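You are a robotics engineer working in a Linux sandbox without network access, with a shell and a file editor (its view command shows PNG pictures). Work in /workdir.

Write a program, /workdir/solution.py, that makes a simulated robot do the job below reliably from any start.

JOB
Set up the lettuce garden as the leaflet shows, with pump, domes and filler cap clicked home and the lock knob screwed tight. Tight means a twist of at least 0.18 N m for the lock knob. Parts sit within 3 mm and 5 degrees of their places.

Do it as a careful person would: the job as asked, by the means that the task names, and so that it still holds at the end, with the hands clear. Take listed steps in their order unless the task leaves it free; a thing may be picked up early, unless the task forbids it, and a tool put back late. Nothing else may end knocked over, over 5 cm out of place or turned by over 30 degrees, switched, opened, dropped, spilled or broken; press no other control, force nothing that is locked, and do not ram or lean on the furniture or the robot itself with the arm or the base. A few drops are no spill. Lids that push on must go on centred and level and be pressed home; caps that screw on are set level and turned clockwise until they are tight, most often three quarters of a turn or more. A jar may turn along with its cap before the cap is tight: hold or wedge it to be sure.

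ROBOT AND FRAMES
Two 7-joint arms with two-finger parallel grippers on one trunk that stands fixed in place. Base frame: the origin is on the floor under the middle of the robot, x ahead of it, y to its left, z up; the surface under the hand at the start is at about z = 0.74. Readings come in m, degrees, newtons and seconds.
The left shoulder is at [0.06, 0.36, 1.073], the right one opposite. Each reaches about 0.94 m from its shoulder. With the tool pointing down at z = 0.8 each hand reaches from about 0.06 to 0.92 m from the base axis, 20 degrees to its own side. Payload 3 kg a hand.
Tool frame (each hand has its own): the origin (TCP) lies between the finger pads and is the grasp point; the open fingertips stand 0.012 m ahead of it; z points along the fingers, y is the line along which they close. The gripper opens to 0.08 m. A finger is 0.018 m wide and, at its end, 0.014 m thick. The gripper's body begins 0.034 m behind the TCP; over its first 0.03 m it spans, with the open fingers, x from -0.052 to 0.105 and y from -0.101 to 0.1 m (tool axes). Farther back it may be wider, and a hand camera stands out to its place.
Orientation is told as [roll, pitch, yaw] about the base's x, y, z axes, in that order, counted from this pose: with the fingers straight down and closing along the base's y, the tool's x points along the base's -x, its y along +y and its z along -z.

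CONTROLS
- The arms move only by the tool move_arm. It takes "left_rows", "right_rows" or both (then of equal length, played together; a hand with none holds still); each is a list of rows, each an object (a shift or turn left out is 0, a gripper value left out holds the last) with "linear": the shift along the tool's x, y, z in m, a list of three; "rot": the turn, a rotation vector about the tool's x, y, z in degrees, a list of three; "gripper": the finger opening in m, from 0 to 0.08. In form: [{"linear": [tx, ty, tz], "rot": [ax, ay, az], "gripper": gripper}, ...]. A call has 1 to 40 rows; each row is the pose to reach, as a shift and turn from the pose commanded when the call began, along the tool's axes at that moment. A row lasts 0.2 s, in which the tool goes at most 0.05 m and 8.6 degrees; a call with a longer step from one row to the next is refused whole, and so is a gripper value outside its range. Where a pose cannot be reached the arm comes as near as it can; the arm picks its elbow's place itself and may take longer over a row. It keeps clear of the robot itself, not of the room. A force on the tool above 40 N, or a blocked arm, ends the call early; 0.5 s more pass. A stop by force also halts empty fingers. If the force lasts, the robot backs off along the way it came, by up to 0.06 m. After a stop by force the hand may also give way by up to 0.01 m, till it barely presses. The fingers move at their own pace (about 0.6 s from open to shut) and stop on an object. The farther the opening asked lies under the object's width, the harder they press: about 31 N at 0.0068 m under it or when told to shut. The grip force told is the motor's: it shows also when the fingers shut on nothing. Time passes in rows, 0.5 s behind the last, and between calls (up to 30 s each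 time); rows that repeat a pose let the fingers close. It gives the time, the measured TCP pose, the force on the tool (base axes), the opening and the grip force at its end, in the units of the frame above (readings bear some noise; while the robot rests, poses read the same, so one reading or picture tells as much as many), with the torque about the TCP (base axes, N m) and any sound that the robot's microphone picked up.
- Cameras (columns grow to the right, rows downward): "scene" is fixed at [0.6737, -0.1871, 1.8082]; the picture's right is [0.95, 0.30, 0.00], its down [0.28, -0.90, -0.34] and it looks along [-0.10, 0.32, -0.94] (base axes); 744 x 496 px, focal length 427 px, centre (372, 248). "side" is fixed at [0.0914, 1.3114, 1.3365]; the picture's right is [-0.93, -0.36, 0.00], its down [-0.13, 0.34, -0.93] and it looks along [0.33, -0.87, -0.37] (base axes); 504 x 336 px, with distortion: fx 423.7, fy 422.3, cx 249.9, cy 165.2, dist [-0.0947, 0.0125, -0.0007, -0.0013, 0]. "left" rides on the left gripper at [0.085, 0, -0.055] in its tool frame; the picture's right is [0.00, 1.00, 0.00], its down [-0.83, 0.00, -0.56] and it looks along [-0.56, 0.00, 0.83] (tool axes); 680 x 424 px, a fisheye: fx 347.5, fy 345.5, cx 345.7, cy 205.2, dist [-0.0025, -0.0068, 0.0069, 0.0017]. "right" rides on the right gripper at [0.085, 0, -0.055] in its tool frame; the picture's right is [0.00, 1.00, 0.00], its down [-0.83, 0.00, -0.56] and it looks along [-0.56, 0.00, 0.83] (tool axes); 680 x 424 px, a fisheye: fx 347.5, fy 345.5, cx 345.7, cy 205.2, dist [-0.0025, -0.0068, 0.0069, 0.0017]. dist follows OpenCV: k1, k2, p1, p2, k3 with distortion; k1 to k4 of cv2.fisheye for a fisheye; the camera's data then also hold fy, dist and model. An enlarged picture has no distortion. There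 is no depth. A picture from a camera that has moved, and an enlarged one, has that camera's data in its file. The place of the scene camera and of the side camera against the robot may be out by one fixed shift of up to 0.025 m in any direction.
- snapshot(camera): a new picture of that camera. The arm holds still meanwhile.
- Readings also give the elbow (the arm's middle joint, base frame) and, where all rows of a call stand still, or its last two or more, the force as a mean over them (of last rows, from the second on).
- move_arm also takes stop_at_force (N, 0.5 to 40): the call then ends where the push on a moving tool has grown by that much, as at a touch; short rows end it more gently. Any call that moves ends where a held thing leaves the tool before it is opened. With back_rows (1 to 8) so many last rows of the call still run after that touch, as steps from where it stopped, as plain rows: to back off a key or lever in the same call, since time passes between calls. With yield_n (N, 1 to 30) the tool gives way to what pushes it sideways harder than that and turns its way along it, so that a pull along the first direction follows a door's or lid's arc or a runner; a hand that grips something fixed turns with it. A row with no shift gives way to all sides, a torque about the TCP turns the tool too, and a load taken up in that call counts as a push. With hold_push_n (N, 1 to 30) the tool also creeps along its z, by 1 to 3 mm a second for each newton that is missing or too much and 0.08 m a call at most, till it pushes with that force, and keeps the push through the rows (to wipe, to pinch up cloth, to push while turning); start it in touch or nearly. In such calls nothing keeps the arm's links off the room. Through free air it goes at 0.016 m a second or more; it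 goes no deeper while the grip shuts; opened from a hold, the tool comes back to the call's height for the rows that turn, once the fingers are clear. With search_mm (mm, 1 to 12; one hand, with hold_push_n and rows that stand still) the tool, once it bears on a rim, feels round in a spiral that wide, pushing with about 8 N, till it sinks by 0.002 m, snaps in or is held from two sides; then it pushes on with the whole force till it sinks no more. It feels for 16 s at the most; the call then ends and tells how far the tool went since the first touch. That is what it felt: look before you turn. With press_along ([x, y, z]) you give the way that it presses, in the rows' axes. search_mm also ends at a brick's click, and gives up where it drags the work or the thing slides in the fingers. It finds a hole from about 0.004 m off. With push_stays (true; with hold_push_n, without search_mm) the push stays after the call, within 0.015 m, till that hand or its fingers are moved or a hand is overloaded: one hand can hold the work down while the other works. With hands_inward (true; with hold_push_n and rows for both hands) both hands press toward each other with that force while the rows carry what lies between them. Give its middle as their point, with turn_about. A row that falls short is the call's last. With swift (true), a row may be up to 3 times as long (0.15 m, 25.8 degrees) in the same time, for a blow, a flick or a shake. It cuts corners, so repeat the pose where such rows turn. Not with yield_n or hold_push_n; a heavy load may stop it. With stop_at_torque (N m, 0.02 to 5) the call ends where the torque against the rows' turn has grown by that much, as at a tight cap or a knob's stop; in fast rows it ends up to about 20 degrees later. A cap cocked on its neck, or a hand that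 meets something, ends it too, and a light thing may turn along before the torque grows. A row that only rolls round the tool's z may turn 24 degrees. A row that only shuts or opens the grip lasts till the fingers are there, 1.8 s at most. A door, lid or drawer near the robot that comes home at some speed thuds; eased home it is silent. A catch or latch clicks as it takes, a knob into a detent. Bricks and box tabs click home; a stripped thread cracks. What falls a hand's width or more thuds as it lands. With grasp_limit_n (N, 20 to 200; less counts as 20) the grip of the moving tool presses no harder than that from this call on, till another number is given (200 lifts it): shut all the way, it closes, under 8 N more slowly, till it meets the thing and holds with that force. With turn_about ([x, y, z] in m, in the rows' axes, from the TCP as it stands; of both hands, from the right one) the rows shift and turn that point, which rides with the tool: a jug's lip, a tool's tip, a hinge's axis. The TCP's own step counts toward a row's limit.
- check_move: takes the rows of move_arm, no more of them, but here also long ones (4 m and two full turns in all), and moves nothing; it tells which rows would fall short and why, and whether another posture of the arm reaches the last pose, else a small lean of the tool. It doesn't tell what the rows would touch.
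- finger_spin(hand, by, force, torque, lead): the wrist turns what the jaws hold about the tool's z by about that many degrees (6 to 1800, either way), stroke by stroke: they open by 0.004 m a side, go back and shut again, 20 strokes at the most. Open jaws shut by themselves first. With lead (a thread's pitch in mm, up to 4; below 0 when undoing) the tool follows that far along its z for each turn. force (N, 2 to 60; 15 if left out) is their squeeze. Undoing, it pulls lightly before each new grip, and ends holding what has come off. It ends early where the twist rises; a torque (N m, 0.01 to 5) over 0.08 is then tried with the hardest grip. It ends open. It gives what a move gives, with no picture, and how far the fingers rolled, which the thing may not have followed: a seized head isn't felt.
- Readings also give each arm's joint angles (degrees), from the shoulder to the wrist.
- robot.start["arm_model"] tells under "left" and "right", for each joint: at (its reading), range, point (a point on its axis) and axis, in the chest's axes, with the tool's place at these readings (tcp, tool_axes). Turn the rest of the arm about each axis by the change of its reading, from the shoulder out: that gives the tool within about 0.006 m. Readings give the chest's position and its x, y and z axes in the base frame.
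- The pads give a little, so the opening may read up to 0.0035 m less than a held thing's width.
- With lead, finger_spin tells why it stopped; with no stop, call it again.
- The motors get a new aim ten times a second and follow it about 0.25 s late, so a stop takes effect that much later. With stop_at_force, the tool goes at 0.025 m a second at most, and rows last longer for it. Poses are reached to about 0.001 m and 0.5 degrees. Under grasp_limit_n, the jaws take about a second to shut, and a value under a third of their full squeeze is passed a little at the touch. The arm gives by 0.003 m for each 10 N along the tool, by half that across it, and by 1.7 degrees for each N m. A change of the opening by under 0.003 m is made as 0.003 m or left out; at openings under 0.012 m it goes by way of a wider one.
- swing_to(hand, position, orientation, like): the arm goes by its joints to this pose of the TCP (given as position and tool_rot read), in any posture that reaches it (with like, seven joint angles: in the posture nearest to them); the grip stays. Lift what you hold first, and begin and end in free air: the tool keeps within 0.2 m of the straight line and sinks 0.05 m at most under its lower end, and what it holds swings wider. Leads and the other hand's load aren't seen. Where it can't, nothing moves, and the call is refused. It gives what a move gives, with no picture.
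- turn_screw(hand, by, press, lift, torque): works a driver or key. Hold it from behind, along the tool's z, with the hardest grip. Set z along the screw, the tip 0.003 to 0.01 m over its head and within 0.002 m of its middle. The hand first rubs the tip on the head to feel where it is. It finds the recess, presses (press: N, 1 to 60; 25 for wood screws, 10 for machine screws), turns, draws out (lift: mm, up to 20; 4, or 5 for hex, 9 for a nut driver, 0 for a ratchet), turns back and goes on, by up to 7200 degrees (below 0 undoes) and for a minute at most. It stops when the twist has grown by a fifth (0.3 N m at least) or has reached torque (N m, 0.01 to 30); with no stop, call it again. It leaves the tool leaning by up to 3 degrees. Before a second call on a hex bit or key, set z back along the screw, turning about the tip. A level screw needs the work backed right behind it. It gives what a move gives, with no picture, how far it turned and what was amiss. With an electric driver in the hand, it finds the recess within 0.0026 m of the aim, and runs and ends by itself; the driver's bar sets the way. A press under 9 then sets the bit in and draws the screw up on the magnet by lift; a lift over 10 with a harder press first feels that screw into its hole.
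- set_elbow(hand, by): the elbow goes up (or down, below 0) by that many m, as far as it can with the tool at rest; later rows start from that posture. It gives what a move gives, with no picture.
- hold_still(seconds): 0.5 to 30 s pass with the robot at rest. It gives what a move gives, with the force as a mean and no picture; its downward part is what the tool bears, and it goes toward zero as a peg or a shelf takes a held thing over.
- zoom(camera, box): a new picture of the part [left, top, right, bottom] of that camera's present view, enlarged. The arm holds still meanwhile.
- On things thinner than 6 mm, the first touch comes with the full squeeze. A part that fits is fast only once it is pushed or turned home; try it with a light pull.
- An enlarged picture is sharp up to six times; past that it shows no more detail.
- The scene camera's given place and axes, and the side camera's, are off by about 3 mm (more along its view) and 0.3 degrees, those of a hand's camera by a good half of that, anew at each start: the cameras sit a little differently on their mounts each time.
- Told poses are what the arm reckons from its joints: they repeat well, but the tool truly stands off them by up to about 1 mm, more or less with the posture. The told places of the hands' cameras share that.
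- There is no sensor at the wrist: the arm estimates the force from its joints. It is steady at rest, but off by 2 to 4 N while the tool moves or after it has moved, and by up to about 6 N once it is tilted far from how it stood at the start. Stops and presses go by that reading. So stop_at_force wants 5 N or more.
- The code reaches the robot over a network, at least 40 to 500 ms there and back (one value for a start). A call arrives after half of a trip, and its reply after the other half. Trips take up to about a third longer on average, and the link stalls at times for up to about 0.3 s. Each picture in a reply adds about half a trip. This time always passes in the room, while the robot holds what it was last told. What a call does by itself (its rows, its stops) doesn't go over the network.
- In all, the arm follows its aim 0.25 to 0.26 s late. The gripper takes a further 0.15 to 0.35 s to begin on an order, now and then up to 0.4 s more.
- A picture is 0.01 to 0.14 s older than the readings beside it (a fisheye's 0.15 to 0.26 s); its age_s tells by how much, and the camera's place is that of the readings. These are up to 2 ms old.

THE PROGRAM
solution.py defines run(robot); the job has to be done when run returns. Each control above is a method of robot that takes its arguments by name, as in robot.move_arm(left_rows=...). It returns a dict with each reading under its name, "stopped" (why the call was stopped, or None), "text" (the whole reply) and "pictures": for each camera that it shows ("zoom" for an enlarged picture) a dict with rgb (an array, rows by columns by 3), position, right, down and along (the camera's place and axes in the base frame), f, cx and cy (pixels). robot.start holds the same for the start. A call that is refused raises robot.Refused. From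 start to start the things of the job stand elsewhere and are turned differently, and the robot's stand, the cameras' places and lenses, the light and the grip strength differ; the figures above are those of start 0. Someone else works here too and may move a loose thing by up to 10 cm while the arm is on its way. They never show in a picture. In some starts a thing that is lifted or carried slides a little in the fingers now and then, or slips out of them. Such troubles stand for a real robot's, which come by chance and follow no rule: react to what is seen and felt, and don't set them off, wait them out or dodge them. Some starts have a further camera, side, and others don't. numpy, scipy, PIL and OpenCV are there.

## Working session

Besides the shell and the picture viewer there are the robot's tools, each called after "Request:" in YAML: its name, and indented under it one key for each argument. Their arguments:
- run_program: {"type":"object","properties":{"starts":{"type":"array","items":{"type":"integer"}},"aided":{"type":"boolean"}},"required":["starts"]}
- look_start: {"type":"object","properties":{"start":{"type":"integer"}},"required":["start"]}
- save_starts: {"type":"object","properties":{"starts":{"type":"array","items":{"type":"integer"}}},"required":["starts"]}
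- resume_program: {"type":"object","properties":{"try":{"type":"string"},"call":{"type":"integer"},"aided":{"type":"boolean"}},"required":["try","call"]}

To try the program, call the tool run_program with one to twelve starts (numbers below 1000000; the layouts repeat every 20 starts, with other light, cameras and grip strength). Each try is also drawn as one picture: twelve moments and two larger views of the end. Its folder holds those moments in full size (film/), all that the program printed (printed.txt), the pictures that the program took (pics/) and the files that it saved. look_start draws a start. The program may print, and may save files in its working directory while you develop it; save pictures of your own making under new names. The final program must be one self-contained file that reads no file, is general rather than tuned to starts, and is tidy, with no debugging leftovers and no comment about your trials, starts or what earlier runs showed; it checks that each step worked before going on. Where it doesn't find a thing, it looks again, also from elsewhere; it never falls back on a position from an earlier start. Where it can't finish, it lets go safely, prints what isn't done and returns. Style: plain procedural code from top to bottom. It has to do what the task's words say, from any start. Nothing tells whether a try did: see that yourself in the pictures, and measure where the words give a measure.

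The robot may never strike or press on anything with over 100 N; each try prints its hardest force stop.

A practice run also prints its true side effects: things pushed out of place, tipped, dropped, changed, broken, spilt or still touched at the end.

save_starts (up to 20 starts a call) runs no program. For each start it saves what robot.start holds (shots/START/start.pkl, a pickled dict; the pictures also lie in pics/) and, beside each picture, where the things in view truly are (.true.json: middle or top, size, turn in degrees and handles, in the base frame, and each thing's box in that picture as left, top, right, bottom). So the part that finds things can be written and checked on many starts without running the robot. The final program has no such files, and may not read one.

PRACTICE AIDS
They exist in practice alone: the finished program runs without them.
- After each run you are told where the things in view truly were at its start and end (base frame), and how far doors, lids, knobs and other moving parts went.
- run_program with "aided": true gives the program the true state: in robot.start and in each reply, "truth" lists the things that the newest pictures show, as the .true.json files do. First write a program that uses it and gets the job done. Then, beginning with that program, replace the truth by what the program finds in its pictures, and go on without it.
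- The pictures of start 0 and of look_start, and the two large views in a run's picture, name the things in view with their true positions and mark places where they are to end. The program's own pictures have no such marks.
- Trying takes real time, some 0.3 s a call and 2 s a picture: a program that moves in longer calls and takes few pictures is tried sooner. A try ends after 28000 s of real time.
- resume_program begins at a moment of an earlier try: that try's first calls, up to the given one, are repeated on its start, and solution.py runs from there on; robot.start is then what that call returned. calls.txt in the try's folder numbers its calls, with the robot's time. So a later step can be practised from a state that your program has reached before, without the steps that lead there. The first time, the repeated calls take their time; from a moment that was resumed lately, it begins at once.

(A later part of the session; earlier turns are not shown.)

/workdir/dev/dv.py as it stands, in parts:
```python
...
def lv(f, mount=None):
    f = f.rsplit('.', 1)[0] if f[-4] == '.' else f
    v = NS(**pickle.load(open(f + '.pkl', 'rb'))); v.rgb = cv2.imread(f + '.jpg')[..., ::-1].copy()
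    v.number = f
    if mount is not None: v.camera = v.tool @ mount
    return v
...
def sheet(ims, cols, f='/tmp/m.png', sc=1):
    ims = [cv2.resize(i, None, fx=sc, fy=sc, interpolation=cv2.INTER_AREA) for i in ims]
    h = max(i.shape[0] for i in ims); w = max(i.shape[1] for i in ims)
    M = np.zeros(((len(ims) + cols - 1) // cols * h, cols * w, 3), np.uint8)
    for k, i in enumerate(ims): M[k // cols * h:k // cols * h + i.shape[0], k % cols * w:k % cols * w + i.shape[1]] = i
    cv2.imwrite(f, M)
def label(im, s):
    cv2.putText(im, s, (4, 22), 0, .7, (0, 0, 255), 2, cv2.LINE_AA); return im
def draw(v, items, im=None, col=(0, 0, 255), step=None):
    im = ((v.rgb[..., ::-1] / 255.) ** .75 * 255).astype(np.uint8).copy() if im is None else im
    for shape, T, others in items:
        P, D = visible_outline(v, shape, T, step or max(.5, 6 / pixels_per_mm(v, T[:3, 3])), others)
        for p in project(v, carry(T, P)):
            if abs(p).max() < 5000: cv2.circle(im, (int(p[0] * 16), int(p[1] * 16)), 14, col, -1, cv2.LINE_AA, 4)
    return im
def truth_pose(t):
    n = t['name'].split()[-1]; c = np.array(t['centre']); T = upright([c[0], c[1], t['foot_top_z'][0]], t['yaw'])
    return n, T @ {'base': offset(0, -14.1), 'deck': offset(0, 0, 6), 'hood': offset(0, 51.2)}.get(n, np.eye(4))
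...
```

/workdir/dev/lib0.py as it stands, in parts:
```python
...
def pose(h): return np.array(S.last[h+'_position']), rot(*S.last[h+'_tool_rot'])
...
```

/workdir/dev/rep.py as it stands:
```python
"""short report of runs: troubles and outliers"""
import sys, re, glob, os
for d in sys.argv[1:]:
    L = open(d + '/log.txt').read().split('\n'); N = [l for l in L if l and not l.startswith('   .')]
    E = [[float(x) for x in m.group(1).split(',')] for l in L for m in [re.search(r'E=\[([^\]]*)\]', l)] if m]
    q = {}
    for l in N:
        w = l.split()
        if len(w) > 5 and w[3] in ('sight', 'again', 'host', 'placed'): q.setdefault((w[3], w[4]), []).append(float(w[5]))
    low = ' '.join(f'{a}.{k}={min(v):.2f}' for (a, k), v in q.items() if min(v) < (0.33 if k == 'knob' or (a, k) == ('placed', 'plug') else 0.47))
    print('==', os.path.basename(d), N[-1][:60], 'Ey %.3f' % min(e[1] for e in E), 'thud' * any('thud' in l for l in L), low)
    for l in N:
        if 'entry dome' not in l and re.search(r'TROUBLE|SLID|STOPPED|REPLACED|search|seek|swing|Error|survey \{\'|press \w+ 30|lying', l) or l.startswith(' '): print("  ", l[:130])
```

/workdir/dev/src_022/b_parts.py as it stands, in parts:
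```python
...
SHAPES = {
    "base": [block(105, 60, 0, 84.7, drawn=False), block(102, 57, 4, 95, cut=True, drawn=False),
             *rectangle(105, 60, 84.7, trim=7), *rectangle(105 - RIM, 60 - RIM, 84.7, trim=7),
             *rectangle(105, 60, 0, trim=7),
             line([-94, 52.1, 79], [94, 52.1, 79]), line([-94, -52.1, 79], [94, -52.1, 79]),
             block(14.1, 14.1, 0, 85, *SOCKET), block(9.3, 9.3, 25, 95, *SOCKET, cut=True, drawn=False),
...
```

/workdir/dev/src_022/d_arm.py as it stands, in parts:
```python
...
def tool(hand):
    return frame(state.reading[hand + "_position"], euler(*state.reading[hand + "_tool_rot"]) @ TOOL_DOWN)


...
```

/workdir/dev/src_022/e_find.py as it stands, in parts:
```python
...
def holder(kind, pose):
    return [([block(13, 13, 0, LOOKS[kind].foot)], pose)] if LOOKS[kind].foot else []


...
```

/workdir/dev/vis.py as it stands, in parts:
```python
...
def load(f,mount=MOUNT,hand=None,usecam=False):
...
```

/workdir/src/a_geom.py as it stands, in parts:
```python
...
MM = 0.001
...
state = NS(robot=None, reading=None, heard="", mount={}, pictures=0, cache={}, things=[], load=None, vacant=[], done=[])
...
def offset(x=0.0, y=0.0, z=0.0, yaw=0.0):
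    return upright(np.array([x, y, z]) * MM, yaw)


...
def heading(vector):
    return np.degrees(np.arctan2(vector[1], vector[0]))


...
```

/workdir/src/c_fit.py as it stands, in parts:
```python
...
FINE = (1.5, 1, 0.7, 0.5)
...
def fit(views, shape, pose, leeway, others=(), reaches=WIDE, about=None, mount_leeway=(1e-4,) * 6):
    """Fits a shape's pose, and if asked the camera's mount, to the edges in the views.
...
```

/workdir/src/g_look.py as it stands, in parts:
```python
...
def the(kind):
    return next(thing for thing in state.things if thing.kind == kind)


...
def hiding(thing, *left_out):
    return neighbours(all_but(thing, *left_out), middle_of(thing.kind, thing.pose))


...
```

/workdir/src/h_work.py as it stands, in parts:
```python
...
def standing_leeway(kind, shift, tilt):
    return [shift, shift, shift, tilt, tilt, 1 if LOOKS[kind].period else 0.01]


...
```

```bash
cd /workdir && python dev/rep.py runs/023_start*; grep -v '^   \.' runs/023_start77/log.txt | sed -n '/way post/,$p' | cut -c1-170
```

```text
== 023_start68 #724 v151 c105 real 810 calls 724 Ey -0.398  sight.plug=0.44
   #138 v33 c61 hold SLID deck 0.322 0.884 [ 0.13 -0.    5.39] [ 0.03 -0.2  -0.17] err [-0.2 -0.2  1.7] yaw 0 tilt 0
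   #589 v126 c95 TROUBLE post the post did not come to rest on its seat
   #603 v129 c96 slide post STOPPED [0.47 0.42 4.47]
   #604 v129 c96 TROUBLE post the post did not come to rest on its seat
   #618 v132 c97 slide post STOPPED [0.1  0.89 4.59]
   #619 v132 c97 TROUBLE post the post did not come to rest on its seat
   #678 v143 c100 hold SLID hood 0.185 0.927 [-0.29  0.27  6.62] [-0.41  2.66 -0.05] err [ 0.8 -1.1  1.7] yaw 0 tilt 3
   #706 v149 c104 hold SLID knob 0.226 0.684 [-0.8   0.15  5.06] [-0.   -0.06  0.  ] err -
== 023_start74 #701 v145 c99 real 745 calls 701 Ey -0.403  placed.post=0.35
   #369 v84 c73 hold SLID plug 0.417 0.796 [1.63 0.13 4.65] [-0.44 -0.8   0.  ] err [-2.1 -0.4  3.6] yaw 0 tilt 1
   #532 v116 c84 hold SLID dome 0.712 0.856 [ 0.07 -0.19  1.06] [0.   0.49 0.  ] err -
   #640 v137 c95 hold SLID knob 0.203 0.731 [-0.73 -0.06  5.35] [0.   0.04 0.  ] err -
   #690 v145 c99 entry knob STOPPED [ 0.18 -0.1   0.19]
== 023_start77 #872 v184 c137 real 893 calls 872 Ey -0.399  sight.knob=0.32 again.knob=0.20
   #143 v34 c55 entry deck STOPPED [ 0.22 -0.36  5.18]
   #144 v34 c55 search deck [-5.08  3.14 -2.02]
   #577 v123 c89 TROUBLE post the post has slipped
   #727 v157 c129 TROUBLE knob the knob is not where it was
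   #739 v159 c129 seek knob 2 0.469 [ 4.01  0.32 -0.87] err -
   #747 v161 c129 TROUBLE knob the knob is not where it was
   #759 v163 c130 seek knob 2 0.458 [ 3.63  0.27 -0.39] err -
   #763 v164 c130 TROUBLE knob the knob is not where it was
   #774 v166 c130 seek knob 2 0.471 [-2.66 -2.96 -0.06] err -
   #797 v171 c132 TROUBLE knob the knob did not come to rest on its seat
   #811 v174 c133 TROUBLE knob the knob did not come to rest on its seat
   #825 v177 c135 TROUBLE knob the knob did not come to rest on its seat
   #859 v183 c137 TROUBLE knob the knob did not come to rest on its seat
== 023_start79 #655 v139 c96 real 753 calls 655 Ey -0.398  
   #133 v31 c57 hold SLID deck 0.21 0.866 [-0.12 -0.41  4.29] [-0.18 -0.03 -0.05] err [ 0.4 -0.2  1. ] yaw -0 tilt 0
   #188 v44 c60 hold SLID cap 0.472 0.873 [-0.6  -0.67  4.21] [-0.22  0.56 -0.01] err -
   #505 v112 c85 hold SLID dome 0.405 0.846 [-0.23 -0.71  2.14] [-0.2   0.25  0.  ] err -
   #609 v131 c91 hold SLID hood 0.204 0.925 [-0.11 -0.73  5.64] [-0.2   1.79  0.09] err [-0.2  0.1 -0.5] yaw 0 tilt 2
== 023_start80 #685 v142 c99 real 766 calls 685 Ey -0.398  
   #143 v34 c58 entry deck STOPPED [0.4  0.33 5.68]
   #144 v34 c58 search deck [-0.5   0.43 -0.72]
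== 023_start81 #711 v147 c101 real 813 calls 711 Ey -0.399  
   #143 v34 c57 entry deck STOPPED [0.18 0.2  5.37]
   #144 v34 c57 search deck [-6.32  1.4  -0.63]
   #594 v126 c89 TROUBLE post the deck is not where it was
   #606 v128 c92 seek deck 2 0.46 [-1.78  1.84  0.95] err [-1.6  1.1  1.2] yaw -0 tilt 0
#563 v121 c88 way post hand=right yaw=0 lean=0 turn=90 effort=26.7
#568 v122 c88 sight post 0.611 0.611 [-0.82  0.01  0.15] err [-1.  -1.6  0.2] yaw -7 tilt 0
#572 v123 c89 again post 0.693 0.625 [ 0.17 -0.09  0.42] [ 0.35  0.1  -0.2 ] err [-0.9 -1.7  0.6] yaw -7 tilt 0
#574 v123 c89 gripped post 0.0175 [-0.8   0.36 -0.09]
#577 v123 c89 TROUBLE post the post has slipped
#639 v139 c120 survey {} base:0.64 deck:0.94 cap:0.89 gauge:0.76 pump:0.85 basket:0.86 basket:0.85 basket:0.85 basket:0.84 plug:0.78 plug:0.76 plug:0.69 plug:0.63 dome:0.
#639 v139 c120 way post hand=right yaw=180 lean=24 turn=90 effort=60.7
#643 v140 c120 sight post 0.815 0.815 [ 0.49 -0.6   0.35] err [ 1.  -0.9  0.4] yaw 0 tilt 0
#647 v141 c120 again post 0.833 0.771 [-0.08 -0.01  0.28] [-0.19  0.03 -0.17] err [ 0.9 -0.9  0.7] yaw 0 tilt 0
#649 v141 c120 gripped post 0.0175 [0.66 0.23 0.12]
#654 v142 c121 hold kept post 0.825 0.839 [-0.43 -0.07  0.36] [ 0.08 -0.07 -0.05] err [0.8 0.  0.3] yaw -0 tilt 0
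#658 v144 c121 guide deck 0.809 [-1.43  3.98  1.34] err [ 1.1 -0.6  1.3] yaw 1 tilt 0
#658 v144 c121 host base 0.735 [-1.69 -0.35 -0.11] 0.104 err [ 0.1 -0.6 -0.1] yaw -0 tilt 0
#661 v144 c121 entry post  [ 0.07 -0.08 53.89]
#662 v144 c121 slide post  [-0.13  0.22  1.19]
#663 v144 c121 press post 10 [-0.03  1.02  0.29] 
#669 v146 c122 placed post 0.724 [-0.28  0.33  0.7 ] 0.167 False err [ 0.5 -0.5 -0.2] yaw -0 tilt 0
#669 v146 c122 way hood hand=right yaw=90 lean=0 turn=0 effort=32.7
#674 v147 c122 sight hood 0.974 0.974 [-0.17 -0.23  1.23] err [0.3 0.6 0.5] yaw 1 tilt 0
#678 v148 c122 again hood 0.817 0.808 [-0.03 -0.21  0.45] [ 0.02 -0.02  0.04] err [0.2 0.4 0.9] yaw 1 tilt 0
#680 v148 c122 gripped hood 0.0217 [ 0.35 -0.28 -0.11]
#685 v149 c123 hold kept hood 0.924 0.925 [-0.32 -0.13  0.17] [-0.42 -0.01 -0.45] err [0.3 0.3 1.5] yaw 0 tilt 0
#687 v150 c123 host post 0.838 [-0.51  0.54  0.06] 0.104 err [-0.   0.1  0.1] yaw -0 tilt 0
#690 v150 c123 entry hood  [-0.07 -0.39 24.38]
#691 v150 c123 slide hood  [ 0.13 -0.09  1.08]
#692 v150 c123 press hood 8 [ 0.33  1.01 -2.62] 
#698 v152 c127 placed hood 0.924 [-0.84 -0.01  1.59] 3.59 False err [ 2.3 -0.7  7.1] yaw -0 tilt 3
#698 v152 c128 way knob hand=right yaw=300 lean=24 turn=0 effort=56
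#702 v153 c128 sight knob 0.446 0.446 [ 4.98  3.7  -2.49] err -
#706 v154 c128 again knob 0.508 0.492 [ 1.34 -3.28 -6.86] [ 0.07 -0.29 -1.41] err -
#708 v154 c128 gripped knob 0.0289 [0.08 0.06 0.89]
#714 v155 c128 hold kept knob 0.418 0.409 [-0.07 -0.07  0.62] [ 0. -0.  0.] err -
#718 v155 c128 way knob hand=right yaw=0 lean=0 turn=75 effort=37.9
#723 v156 c129 sight knob 0.44 0.44 [-6.26 -1.38  0.03] err -
#727 v157 c129 again knob 0.196 0.21 [ 0.74  0.18 -0.93] [-0.42  0.02  0.34] err -
#727 v157 c129 TROUBLE knob the knob is not where it was
#739 v159 c129 seek knob 2 0.469 [ 4.01  0.32 -0.87] err -
#739 v159 c129 way knob hand=right yaw=0 lean=0 turn=75 effort=37.5
#743 v160 c129 sight knob 0.371 0.371 [-3.68 -0.38  0.35] err -
#747 v161 c129 again knob 0.218 0.221 [-0.05 -0.02  0.32] [ 0.39  0.03 -0.13] err -
#747 v161 c129 TROUBLE knob the knob is not where it was
#759 v163 c130 seek knob 2 0.458 [ 3.63  0.27 -0.39] err -
#759 v163 c130 way knob hand=right yaw=0 lean=0 turn=75 effort=37.4
#763 v164 c130 sight knob 0.318 0.318 [-4.76  0.82 -1.91] err -
#763 v164 c130 TROUBLE knob the knob is not where it was
#774 v166 c130 seek knob 2 0.471 [-2.66 -2.96 -0.06] err -
#774 v166 c130 way knob hand=right yaw=0 lean=0 turn=75 effort=35.7
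#778 v167 c130 sight knob 0.336 0.336 [-2.58  2.98 -1.68] err -
#782 v168 c131 again knob 0.518 0.472 [ 7.08  0.67 -8.6 ] [-0.15  0.06 -0.05] err -
#784 v168 c131 gripped knob 0.0289 [-0.35 -0.23  0.3 ]
#789 v169 c131 hold kept knob 0.42 0.432 [-0.31 -0.06 -0.69] [ 0. -0.  0.] err -
#793 v171 c132 host hood 0.819 [-0.31  0.44  1.65] 3.74 err [0.9 0.6 9.6] yaw 1 tilt 4
#796 v171 c132 entry knob  [-0.59 -0.34  0.69]
#797 v171 c132 press knob 5 [ 0.51  0.26 -6.51] 
#797 v171 c132 TROUBLE knob the knob did not come to rest on its seat
#803 v172 c132 hold kept knob 0.426 0.405 [ 0.11 -0.   -0.1 ] [ 0. -0. -0.] err -
#807 v174 c133 host hood 0.82 [ 0.12 -0.1   1.55] 3.62 err [ 1.3 -0.3  8.5] yaw -0 tilt 3
#810 v174 c133 entry knob  [-0.3   0.67 -0.01]
#811 v174 c133 press knob 5 [ 0.8   1.37 -6.51] 
#811 v174 c133 TROUBLE knob the knob did not come to rest on its seat
#817 v175 c134 hold kept knob 0.44 0.441 [ 0.01  0.04 -0.07] [ 0. -0. -0.] err -
#821 v177 c135 host hood 0.823 [ 0.04 -0.02  1.33] 3.66 err [ 1.3 -0.3  8.3] yaw -0 tilt 3
#824 v177 c135 entry knob  [-0.29  0.06 -0.23]
#825 v177 c135 press knob 5 [ 0.41  0.66 -6.23] 
#825 v177 c135 TROUBLE knob the knob did not come to rest on its seat
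#831 v178 c135 hold kept knob 0.445 0.436 [-0.42 -0.09  0.43] [ 0. -0.  0.] err -
#835 v178 c135 way knob hand=right yaw=0 lean=0 turn=75 effort=37.2
#840 v179 c135 sight knob 0.447 0.447 [-0.35 -1.09  0.54] err -
#844 v180 c136 again knob 0.504 0.429 [ 0.44  0.01 -0.94] [-0.01  0.05 -0.09] err -
#846 v180 c136 gripped knob 0.0289 [0.04 0.4  0.2 ]
#851 v181 c136 hold kept knob 0.438 0.449 [ 0.05 -0.03 -0.39] [ 0. -0. -0.] err -
#855 v183 c137 host hood 0.812 [-0.15  1.01  1.67] 4.07 err [ 1.2 -0.3 10.7] yaw -0 tilt 4
#858 v183 c137 entry knob  [0.29 0.28 0.88]
#859 v183 c137 press knob 5 [ 0.59  0.08 -6.52] 
#859 v183 c137 TROUBLE knob the knob did not come to rest on its seat
#865 v184 c137 hold kept knob 0.482 0.479 [-0.48 -0.07  0.43] [ 0. -0. -0.] err -
#872 v184 c137 real 893 calls 872
```

```bash
cd /workdir && cat > /tmp/v.py <<'E'
exec(open('/workdir/dev/dv.py').read())
run=sys.argv[1]; kind=sys.argv[2]
ims=[]
for n in map(int,sys.argv[3:]):
    v=lv(glob.glob(f'{run}/v{n:03d}*.pkl')[0])
    items=[(SHAPES[t.kind],v.tool@v.load.hold if v.load and v.load.thing is t else t.pose,[]) for t in v.things if t.kind==kind]
    ims.append(label(draw(v,items),str(n)))
sheet(ims,min(4,len(ims)),sc=.55)
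E
python /tmp/v.py runs/023_start77 knob 122 123 140 141 153 154 155 156; grep '^   \.\(57[0-9]\|580\) ' runs/023_start77/log.txt | cut -c1-160,230-400
```

```text
   .570 t=1032.3 move_arm {'right_rows': 9, 'stop_at_force': 8} p=[0.6576, -0.4501, 0.9496] r=[0.1, 0.1, -7.6] F=[1.6, -0.9, -0.4] M=[-0.04, 0.07, 0.24] w=0.031=None | 
   .573 t=1036.4 move_arm {'right_rows': 6, 'stop_at_force': 6} p=[0.6563, -0.4498, 0.9435] r=[0.1, 0.1, -7.6] F=[1.4, -1.0, -1.5] M=[-0.03, 0.13, 0.16] w=0.031P=None | 
   .574 t=1037.9 move_arm {'right_rows': 1, 'grasp_limit_n': 60} p=[0.6568, -0.4491, 0.9432] r=[-0.1, -0.2, -7.3] F=[1.1, 1.2, -1.3] M=[-0.28, 0.08, 0.29] w=0.0STOP=None | 
   .575 t=1040.0 move_arm {'right_rows': 6} p=[0.6565, -0.4495, 0.9876] r=[-0.4, -0.3, -7.7] F=[0.9, -0.5, -7.2] M=[-0.51, 0.17, 0.02] w=0.0175 g=34.0 E=[0.2169
   .576 t=1042.2 move_arm {'right_rows': 5} p=[0.6569, -0.4506, 1.0684] r=[0.0, -0.1, -7.8] F=[-0.1, -0.5, -8.6] M=[-0.52, -0.11, 0.0] w=0.0182 g=34.4 E=[0.1931
   .577 t=1044.5 swing_to {'hand': 'right', 'position': [0.5370215061611524, 0.01877560304746409, 1.0689107288318755], 'like': [38.45108734284942, 10.661188740466524], 'orientation': [0.0, 0.0, 12.90745222288291]} p=[0.58, -0.0396, 1.0762] r=[-0.4, -0.4, 10.1] F=[0.2, 0.4, -2.1] M=[-0.05, -0.14, 0.06] w=0.0 g=25.8 E=[0.18, -0.291
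   .578 t=1045.6 move_arm {'left_rows': 1} p=[0.3808, 0.4198, 1.1296] r=[0.1, 0.2, 0.0] F=[-0.6, 0.6, 0.6] M=[-0.17, -0.05, 0.06] w=0.0798 g=0.0 E=[-0.0908, 0.3
   .579 t=1047.2 move_arm {'right_rows': 1} p=[0.582, -0.0435, 1.0757] r=[-0.5, -0.4, 9.8] F=[1.9, -0.7, -0.4] M=[-0.03, 0.13, 0.07] w=0.0141 g=0.0 E=[0.18, -0.
   .580 t=1051.1 move_arm {'right_rows': 11, 'stop_at_force': 20} p=[0.5818, -0.0438, 1.1459] r=[-0.5, -0.4, 9.8] F=[2.0, -1.1, -1.7] M=[0.09, 0.06, -0.03] w=0.OP=None | 
```

View /tmp/m.png

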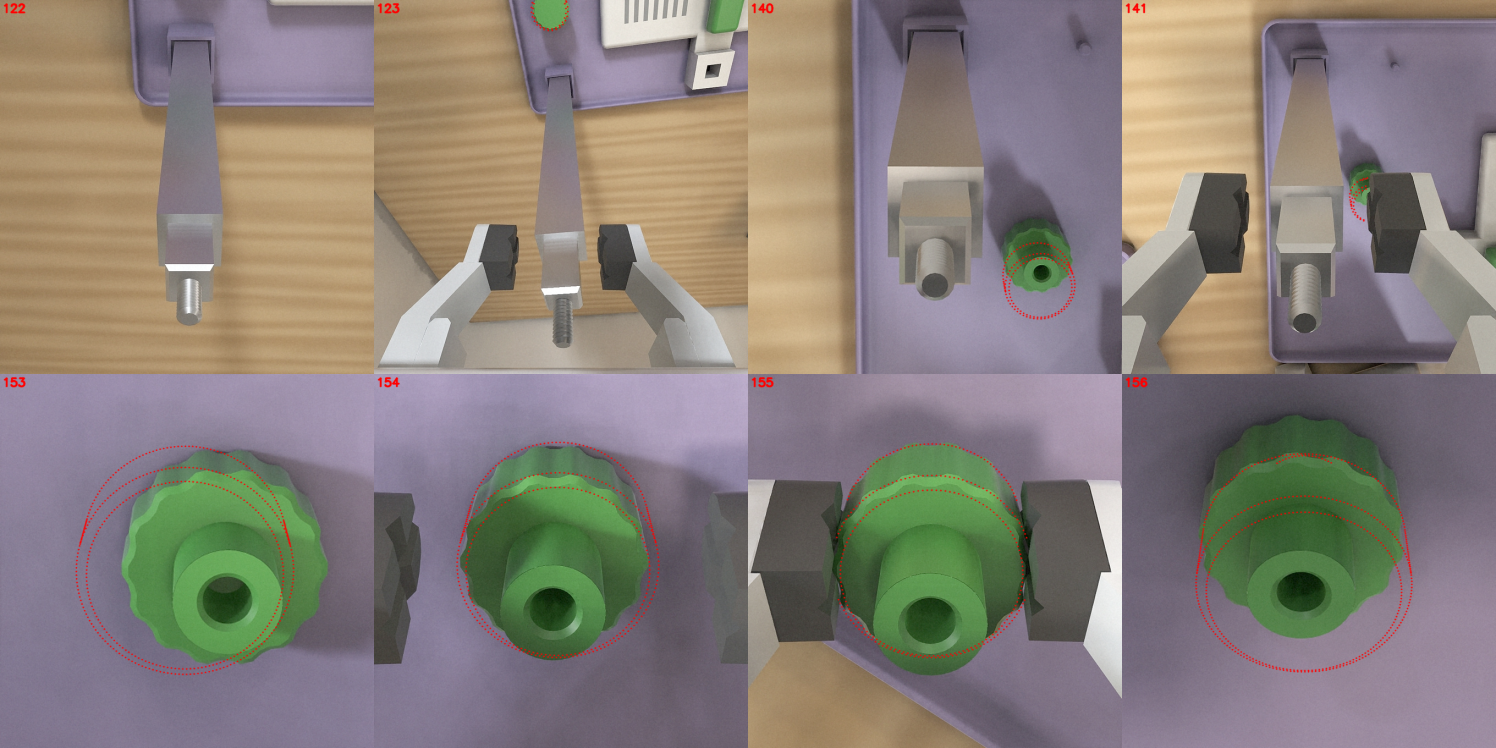

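```bash
cd /workdir && python /tmp/v.py runs/023_start77 post 122 123; grep -h 'again post\|sight post' runs/0[12]*_start*/log.txt | grep -o 'sight post [0-9.]*\|again post [0-9.]*\|yaw.*' | paste - - - - | awk '{print $3,$5,"|",$10,$12}' | tr '\n' ';'; echo; for d in runs/02*_start*; do grep -A2 'gripped post' $d/log.txt | grep -o 'F=\[[^]]*\]' | tr '\n' ' '; done | sed 's/F=\[[^,]*, [^,]*, //g; s/\]//g'; echo; grep -v '^   \.' runs/023_start68/log.txt | sed -n '/way post/,/way hood/p' | cut -c1-170;  grep '^   \.\(58[6-9]\|60[2-4]\) ' runs/023_start68/log.txt | cut -c1-220
```

```text
0.872 post | sight 0.657;tilt sight | tilt sight;tilt again | tilt sight;tilt again | tilt sight;tilt again | tilt sight;tilt again | tilt sight;tilt again | tilt sight;tilt again | tilt sight;tilt again | tilt sight;tilt again | tilt sight;tilt again | tilt sight;tilt again | tilt sight;tilt again | tilt sight;tilt again | tilt sight;tilt again | tilt sight;tilt again | tilt sight;tilt again | tilt sight;tilt again | tilt sight;tilt again | tilt sight;tilt again | tilt sight;tilt again | tilt sight;tilt again | tilt sight;tilt again | tilt sight;tilt again | tilt sight;tilt again | tilt sight;tilt again | tilt sight;tilt again | tilt sight;tilt again | tilt sight;tilt again | tilt ;
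-0.6 -1.5 -2.7 -2.1 -1.0 -1.5 -2.0 -2.0 -0.7 -0.2 0.2 -1.4 -1.1 0.7 -1.2 -1.2 -2.0 -2.2 -1.9 -1.3 -1.5 -0.8 0.4 -0.1 -0.1 -0.4 -3.2 -2.5 -1.1 -0.8 -0.1 -0.7 -2.4 -2.2 -0.9 -1.2 -0.8 -0.7 -0.8 -0.2 -7.2 -8.6 -2.4 -1.8 -4.4 -2.4 0.7 1.2 0.4 -1.8 
#563 v121 c93 way post hand=right yaw=0 lean=0 turn=270 effort=25.1
#568 v122 c94 sight post 0.829 0.829 [ 3.47 -1.16 -0.43] err [-0.5 -0.1 -0.4] yaw 1 tilt 0
#572 v123 c94 again post 0.76 0.747 [ 0.21  0.02 -0.2 ] [ 0.08 -0.1  -0.01] err [-0.3 -0.1 -0.6] yaw 1 tilt 0
#574 v123 c94 gripped post 0.0173 [ 0.16  0.02 -0.07]
#580 v124 c94 hold kept post 0.708 0.756 [0.13 0.34 0.17] [0.14 0.05 0.04] err [-0.3  0.1  4. ] yaw 0 tilt 0
#584 v126 c94 guide deck 0.855 [-2.71 -0.54  1.31] err [-1.9 -0.6  1.3] yaw 0 tilt 0
#584 v126 c95 host base 0.645 [ 1.64  0.01 -0.57] 0.0179 err [ 0.7 -0.6 -0.6] yaw 0 tilt 0
#587 v126 c95 entry post  [ 0.41 -0.25 54.29]
#588 v126 c95 slide post  [0.21 0.35 4.29]
#589 v126 c95 press post 10 [0.41 0.45 4.29] 
#589 v126 c95 TROUBLE post the post did not come to rest on its seat
#595 v127 c95 hold kept post 0.721 0.783 [-0.    0.02  0.02] [0.1  0.05 0.02] err [-1.3  0.2  4.3] yaw 0 tilt 0
#599 v129 c95 guide deck 0.865 [-1.88  0.07  1.18] err [-2.2 -0.5  1.2] yaw 0 tilt 0
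#599 v129 c96 host base 0.662 [ 1.62  0.11 -0.68] 0.0297 err [ 0.5 -0.4 -0.7] yaw 0 tilt 0
#602 v129 c96 entry post  [-0.23 -0.48 54.27]
#603 v129 c96 slide post STOPPED [0.47 0.42 4.47]
#604 v129 c96 press post 10 [0.57 0.72 4.37] 
#604 v129 c96 TROUBLE post the post did not come to rest on its seat
#610 v130 c96 hold kept post 0.72 0.767 [-0.02  0.02  0.03] [0.18 0.04 0.03] err [-0.8  0.4  4.2] yaw 0 tilt 0
#614 v132 c96 guide deck 0.871 [-1.42 -0.09  1.16] err [-2.  -0.5  1.2] yaw 0 tilt 0
#614 v132 c97 host base 0.618 [ 1.6   0.05 -0.67] 0.0148 err [ 0.6 -0.5 -0.7] yaw 0 tilt 0
#617 v132 c97 entry post  [ 0.    0.29 54.49]
#618 v132 c97 slide post STOPPED [0.1  0.89 4.59]
#619 v132 c97 press post 10 [0.2  0.99 4.49] 
#619 v132 c97 TROUBLE post the post did not come to rest on its seat
#626 v133 c97 hold kept post 0.686 0.752 [0.01 0.04 0.17] [ 0.28  0.03 -0.01] err [ 0.2 -0.5  3.6] yaw -0 tilt 0
#630 v133 c97 way post hand=right yaw=0 lean=0 turn=270 effort=25.2
#635 v134 c97 sight post 0.794 0.794 [-0.44  0.5   0.43] err [-0.8  0.4 -0.2] yaw 0 tilt 0
#639 v135 c97 again post 0.742 0.738 [-0.1  -0.08  0.15] [-0.04 -0.08 -0.02] err [-0.9  0.3 -0. ] yaw 0 tilt 0
#641 v135 c97 gripped post 0.0173 [-0.21  0.06  0.45]
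#647 v136 c98 hold kept post 0.795 0.808 [-0.08  0.34 -0.13] [ 0.29 -0.03  0.05] err [-0.2 -0.5 -0.2] yaw 0 tilt 0
#651 v138 c98 guide deck 0.882 [-1.84 -0.08  1.32] err [-2.2 -0.5  1.3] yaw 0 tilt 0
#651 v138 c98 host base 0.549 [ 1.79  0.1  -0.48] 0.0283 err [ 0.6 -0.5 -0.5] yaw 0 tilt 0
#654 v138 c98 entry post  [-0.09 -0.68 53.38]
#655 v138 c98 slide post  [-0.09 -0.18  1.78]
#656 v138 c98 press post 10 [0.51 0.52 0.18] 
#662 v140 c99 placed post 0.807 [-0.7   0.07  0.73] 0.11 False err [-0.3  0.4 -0.5] yaw 0 tilt 0
#662 v140 c99 way hood hand=right yaw=90 lean=0 turn=0 effort=34.7
   .586 t=868.7 move_arm {'right_rows': 6, 'stop_at_force': 8} p=[0.53, 0.0535, 1.0259] r=[0.0, -0.4, -3.7] F=[1.2, -0.8, 0.6] M=[0.21, 0.01, 0.04] w=0.0173 g=36.4 E=[0.1831, -0.2519, 1.3549] J=[41, 16, 0, 105, 0, 59, 45
   .587 t=870.9 move_arm {'right_rows': 8, 'stop_at_force': 6} p=[0.5305, 0.0527, 1.0178] r=[0.1, 0.1, -3.7] F=[1.6, -0.8, 0.9] M=[0.08, 0.18, -0.01] w=0.0173 g=37.4 E=[0.1862, -0.2509, 1.354] J=[41, 16, 0, 105, 0, 59, 4
   .588 t=875.5 move_arm {'right_rows': 20, 'stop_at_force': 8} p=[0.5303, 0.0533, 0.9678] r=[0.0, 0.1, -3.8] F=[0.9, -1.2, 7.0] M=[-0.25, 0.23, -0.09] w=0.0173 g=36.6 E=[0.199, -0.2399, 1.3429] J=[41, 20, 1, 108, 0, 53,
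   .589 t=877.7 move_arm {'right_rows': 8, 'hold_push_n': 10} p=[0.5305, 0.0534, 0.9678] r=[0.1, 0.2, -3.8] F=[-0.1, -1.6, 10.1] M=[-0.25, 0.25, -0.01] w=0.0173 g=37.4 E=[0.199, -0.2399, 1.3429] J=[41, 20, 1, 108, 0, 53,
   .602 t=893.3 move_arm {'right_rows': 8, 'stop_at_force': 6} p=[0.5296, 0.0525, 1.0177] r=[0.3, 0.0, -3.3] F=[-0.8, 1.3, -0.7] M=[-0.07, -0.03, -0.21] w=0.0173 g=37.3 E=[0.186, -0.2519, 1.3539] J=[40, 16, 1, 106, 0, 58
   .603 t=898.1 move_arm {'right_rows': 20, 'stop_at_force': 8} p=[0.5303, 0.0534, 0.9679] r=[0.2, 0.0, -3.8] F=[-0.5, -1.0, 2.4] M=[-0.03, -0.09, 0.12] w=0.0173 g=37.1 E=[0.1989, -0.241, 1.3431] J=[40, 20, 1, 108, 0, 52
   .604 t=900.4 move_arm {'right_rows': 8, 'hold_push_n': 10} p=[0.5304, 0.0537, 0.9678] r=[0.1, 0.0, -3.8] F=[-1.7, -2.0, 9.6] M=[-0.15, 0.02, 0.13] w=0.0173 g=37.4 E=[0.1989, -0.24, 1.3429] J=[40, 20, 1, 108, 0, 52, 45
```

View /tmp/m.png

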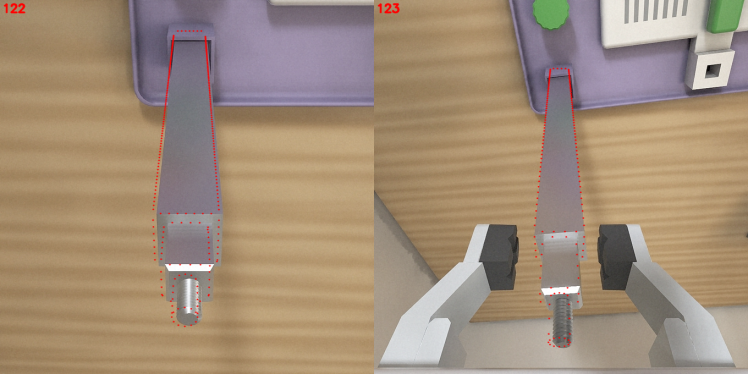

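```bash
cd /workdir && cat > dev/t_post.py <<'E'
exec(open('/workdir/dev/dv.py').read())
def tp(v,kind,pose):
    c=[truth_pose(t) for t in v.truth]; c=[p for n,p in c if n==kind]
    return min(c,key=lambda p:norm((p-pose)[:3,3])) if c else None
def show(f,T): return '%.2f %s %.1f'%(f.quality,((f.pose-T)[:3,3]/MM).round(1),(heading(f.pose[:,0])-heading(T[:,0])+45)%90-45)
for run in sys.argv[1:]:
    fs=sorted(glob.glob(run+'/*_pick.pkl'))
    for a,b in zip(fs,fs[1:]):
        if int(b.split('/v')[-1][:3])-int(a.split('/v')[-1][:3])!=1: continue
        d=pickle.load(open(b,'rb'))
        th=[t for t in d['things'] if t.kind=='post']
        if not th or norm(d['aim'][:2]-th[0].pose[:2,3])>.01: continue
        views=[lv(a),lv(b)]; state.things=views[1].things; thing=the('post'); kind='post'; T=tp(views[1],kind,thing.pose)
        others = hiding(thing) + holder(kind, thing.pose)
        old=fit(views, SHAPES[kind], thing.pose, standing_leeway(kind, 1.5, 0.05), others)
        out=[]
        for e in (0,8,-8):
            p=thing.pose@offset(yaw=e)
            new=max((fit(views, SHAPES[kind], p@offset(yaw=y), [1.5,1.5,1.5,.05,.05,3], others) for y in (-10,-5,0,5,10)),key=lambda f:f.quality)
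            out.append(show(new,T))
        print(run[-11:],show(old,T),'|',' | '.join(out),flush=True)
E
OMP_NUM_THREADS=1 python dev/t_post.py runs/02[0-3]_start*
```

```text
020_start61 0.80 [-0.6 -0.5 -0. ] -0.3 | 0.80 [-0.6 -0.5 -0. ] -0.3 | 0.80 [-0.6 -0.5 -0. ] -0.3 | 0.80 [-0.6 -0.5 -0. ] -0.3
020_start62 0.54 [-0.1  0.3 -1.4] -1.2 | 0.55 [-0.1  0.3 -1.4] -1.0 | 0.55 [-0.1  0.4 -1.4] -1.0 | 0.54 [-0.1  0.3 -1.4] -1.1
020_start63 0.79 [ 1.7 -0.6  0.9] -0.1 | 0.79 [ 1.7 -0.6  0.9] -0.2 | 0.79 [ 1.7 -0.6  0.9] -0.1 | 0.79 [ 1.7 -0.6  0.9] -0.1
020_start64 0.76 [-0.9 -0.2 -0.3] 0.3 | 0.77 [-0.9 -0.2 -0.3] 0.2 | 0.76 [-0.9 -0.2 -0.3] 0.3 | 0.77 [-0.9 -0.2 -0.3] 0.2
020_start66 0.79 [ 0.5 -0.5 -1.8] -0.5 | 0.79 [ 0.5 -0.5 -1.9] -0.5 | 0.80 [ 0.5 -0.5 -1.9] -0.5 | 0.79 [ 0.4 -0.5 -1.8] -0.5
020_start78 0.75 [ 1.4  0.3 -0.2] -0.5 | 0.75 [ 1.4  0.3 -0.2] -0.5 | 0.75 [ 1.4  0.3 -0.2] -0.5 | 0.75 [ 1.4  0.3 -0.2] -0.5
021_start66 0.37 [ 0.7  0.5 -0.7] -0.0 | 0.41 [0.3 0.8 0. ] 1.5 | 0.40 [0.3 0.8 0.1] 1.5 | 0.39 [0.3 0.8 0.1] 1.4
021_start68 0.76 [ 0.9  0.2 -1. ] 1.0 | 0.76 [ 0.9  0.2 -1. ] 0.9 | 0.76 [ 0.9  0.2 -1. ] 0.9 | 0.76 [ 0.9  0.2 -1. ] 1.0
021_start70 0.77 [0.4 0.1 0.3] 0.6 | 0.77 [0.4 0.1 0.3] 0.6 | 0.78 [0.4 0.1 0.3] 0.6 | 0.78 [0.4 0.1 0.3] 0.6
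021_start71 0.74 [ 0.4  0.6 -1.2] 0.8 | 0.74 [ 0.4  0.6 -1.2] 0.8 | 0.74 [ 0.4  0.6 -1.2] 0.9 | 0.74 [ 0.4  0.6 -1.2] 0.9
021_start72 0.31 [ 0.1 -0.1  0.5] -0.1 | 0.31 [ 0.1 -0.1  0.5] -0.1 | 0.35 [ 0.4 -1.5  0.5] 11.5 | 0.35 [-1.5  1.1 -2.2] -14.4
021_start72 0.83 [ 0.1 -0.1  0.7] -0.1 | 0.84 [ 0.1 -0.1  0.8] -0.2 | 0.83 [ 0.1 -0.1  0.7] -0.1 | 0.84 [ 0.1 -0.1  0.8] -0.2
021_start78 0.75 [1.9 0.5 0.5] -0.5 | 0.75 [1.9 0.5 0.5] -0.5 | 0.75 [1.9 0.5 0.5] -0.5 | 0.75 [1.9 0.5 0.5] -0.5
022_start68 0.77 [-0.1 -0.2 -0.2] 0.3 | 0.77 [-0.1 -0.2 -0.2] 0.4 | 0.77 [-0.1 -0.2 -0.2] 0.4 | 0.77 [-0.1 -0.2 -0.2] 0.4
022_start73 0.76 [-0.4 -0.2  0.1] -0.9 | 0.76 [-0.4 -0.2  0.2] -0.9 | 0.80 [-0.5 -0.2  0.4] -0.9 | 0.76 [-0.4 -0.2  0.2] -0.9
022_start74 0.26 [-0.8  0.7 -0.2] 0.1 | 0.26 [-0.8  0.7 -0.2] 0.1 | 0.54 [-0.9  0.8 -1.1] 0.8 | 0.26 [-0.8  0.7 -0.2] 0.1
022_start75 0.76 [-0.5  0.4 -1.2] 0.6 | 0.76 [-0.1  0.4 -1.9] 1.0 | 0.77 [-0.2  0.4 -1.9] 0.9 | 0.76 [-0.5  0.4 -1.2] 0.6
022_start76 0.69 [ 0.3 -0.1 -0.6] -0.2 | 0.70 [ 0.3 -0.2 -0.6] -0.2 | 0.70 [ 0.3 -0.2 -0.6] -0.2 | 0.70 [ 0.3 -0.2 -0.6] -0.2
023_start68 0.74 [-0.3 -0.1 -0.6] 0.7 | 0.74 [-0.3 -0.1 -0.6] 0.7 | 0.74 [-0.3 -0.1 -0.6] 0.7 | 0.74 [-0.3 -0.1 -0.6] 0.8
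023_start68 0.74 [-0.9  0.3 -0. ] 0.3 | 0.74 [-0.9  0.3 -0. ] 0.4 | 0.74 [-0.9  0.3 -0. ] 0.4 | 0.74 [-0.9  0.3 -0. ] 0.3
023_start74 0.48 [-0.9  0.8 -0.9] 0.3 | 0.51 [-0.9  0.8 -1. ] 0.4 | 0.57 [-0.9  0.8 -1.1] 0.5 | 0.49 [-0.9  0.8 -1. ] 0.3
023_start77 0.62 [-0.9 -1.7  0.6] -6.6 | 0.82 [-0.4 -0.7  0.3] 0.4 | 0.82 [-0.4 -0.7  0.3] 0.4 | 0.81 [-0.4 -0.7  0.3] 0.4
023_start77 0.77 [ 0.9 -0.9  0.7] 0.3 | 0.79 [ 0.9 -0.9  0.7] 0.2 | 0.78 [ 0.9 -0.9  0.7] 0.3 | 0.79 [ 0.8 -0.9  0.7] 0.2
023_start79 0.61 [-0.2  0.5 -0.7] 4.9 | 0.80 [ 0.3 -0.2 -1.9] -0.2 | 0.72 [ 0.3 -0.2 -0.9] -0.1 | 0.81 [ 0.3 -0.2 -1.9] -0.3
023_start80 0.85 [-0.4  1.   0.4] 0.1 | 0.86 [-0.4  1.   0.4] 0.1 | 0.86 [-0.4  1.   0.5] 0.1 | 0.86 [-0.4  1.   0.4] 0.1
023_start81 0.71 [0.4 0.5 0.6] -0.3 | 0.70 [0.4 0.5 0.6] -0.2 | 0.70 [0.4 0.5 0.6] -0.3 | 0.70 [0.4 0.5 0.6] -0.3
```

```bash
cd /workdir && python - <<'E'
import re,glob,numpy as np,collections
D=collections.defaultdict(list)
for f in glob.glob('runs/02*_start*/log.txt'):
    L=open(f).read().split('\n')
    for i,l in enumerate(L):
        m=re.search(r'gripped (\w+)',l)
        if m and 'F=[' in L[i+1] and 'F=[' in L[i-1]:
            F=[float(re.search(r'F=\[([^\]]*)\]',x).group(1).split(',')[2]) for x in (L[i-1],L[i+1])]
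            D[m.group(1)].append(F[1]-F[0])
for k,v in D.items(): print(k,len(v),np.sort(v)[:4].round(1),np.median(v).round(1),max(v).__round__(1))
E
python - <<'E'
s=open('/workdir/dev/t_post.py').read()
s=s.replace("""new=max((fit(views, SHAPES[kind], p@offset(yaw=y), [1.5,1.5,1.5,.05,.05,3], others) for y in (-10,-5,0,5,10)),key=lambda f:f.quality)""",
"""c=max((fit(views[1:], SHAPES[kind], p@offset(yaw=y), [1,1,.3,.05,.05,3], others) for y in (-10,-5,0,5,10)),key=lambda f:f.quality)
            new=fit(views, SHAPES[kind], c.pose, standing_leeway(kind, 1.5, 0.05), others); new.quality=fit(views[1:], SHAPES[kind], new.pose, standing_leeway(kind, 0.3, 0.05), others, FINE).quality""")
open('/workdir/dev/t_post2.py','w').write(s)
E
OMP_NUM_THREADS=1 python dev/t_post2.py runs/021_start{66,72} runs/022_start7[45] runs/023_start7[479] runs/020_start62
```

```text
pump 26 [-4.5 -4.4 -4.2 -4.1] -1.7 -0.4
deck 25 [-6.8 -6.1 -5.5 -4.7] -2.9 -0.7
cap 23 [-5.4 -4.4 -2.9 -2.8] -1.1 1.5
gauge 23 [-4.1 -3.7 -3.2 -3.1] -1.2 0.3
basket 92 [-3.6 -3.5 -3.5 -3.4] -1.2 1.0
plug 92 [-4.8 -3.9 -3.7 -3.6] -1.1 1.5
dome 92 [-4.7 -4.3 -3.3 -3.2] -1.2 1.4
post 25 [-5.9 -3.5 -3.5 -3.3] -2.1 0.8
hood 21 [-6.  -5.8 -5.  -4.3] -2.9 -1.0
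knob 27 [-5.3 -4.8 -4.3 -3.1] -1.2 2.1
021_start66 0.37 [ 0.7  0.5 -0.7] -0.0 | 0.74 [ 0.7  0.5 -0.7] 0.0 | 0.74 [ 0.7  0.5 -0.7] 0.0 | 0.74 [ 0.7  0.5 -0.7] 0.0
021_start72 0.31 [ 0.1 -0.1  0.5] -0.1 | 0.81 [ 0.1 -0.   0.5] -0.1 | 0.81 [ 0.1 -0.   0.5] -0.1 | 0.81 [ 0.1 -0.   0.5] -0.2
021_start72 0.83 [ 0.1 -0.1  0.7] -0.1 | 0.85 [ 0.1 -0.1  0.7] -0.1 | 0.85 [ 0.1 -0.1  0.7] -0.1 | 0.85 [ 0.1 -0.1  0.7] -0.1
022_start74 0.26 [-0.8  0.7 -0.2] 0.1 | 0.73 [-0.8  0.8 -0.2] 0.1 | 0.73 [-0.9  0.8 -0.2] 0.1 | 0.73 [-0.9  0.8 -0.2] 0.1
022_start75 0.76 [-0.5  0.4 -1.2] 0.6 | 0.78 [-0.4  0.4 -1.2] 0.7 | 0.78 [-0.4  0.4 -1.2] 0.7 | 0.78 [-0.4  0.4 -1.2] 0.7
023_start74 0.48 [-0.9  0.8 -0.9] 0.3 | 0.76 [-1.   0.8 -1. ] 0.3 | 0.76 [-1.   0.8 -1. ] 0.3 | 0.76 [-1.   0.8 -1. ] 0.3
023_start77 0.62 [-0.9 -1.7  0.6] -6.6 | 0.83 [-0.4 -0.7  0.3] 0.4 | 0.83 [-0.4 -0.7  0.3] 0.4 | 0.83 [-0.4 -0.8  0.3] 0.3
023_start77 0.77 [ 0.9 -0.9  0.7] 0.3 | 0.83 [ 0.9 -1.   0.7] 0.3 | 0.83 [ 0.9 -1.   0.7] 0.3 | 0.83 [ 0.9 -1.   0.7] 0.3
023_start79 0.61 [-0.2  0.5 -0.7] 4.9 | 0.74 [ 0.3 -0.3 -0.9] -0.6 | 0.74 [ 0.3 -0.2 -0.9] -0.1 | 0.74 [ 0.3 -0.3 -0.9] -0.6
020_start62 0.54 [-0.1  0.3 -1.4] -1.2 | 0.80 [-0.1  0.4 -1.4] -0.9 | 0.80 [-0.1  0.4 -1.4] -0.9 | 0.80 [-0.1  0.4 -1.4] -0.9
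```

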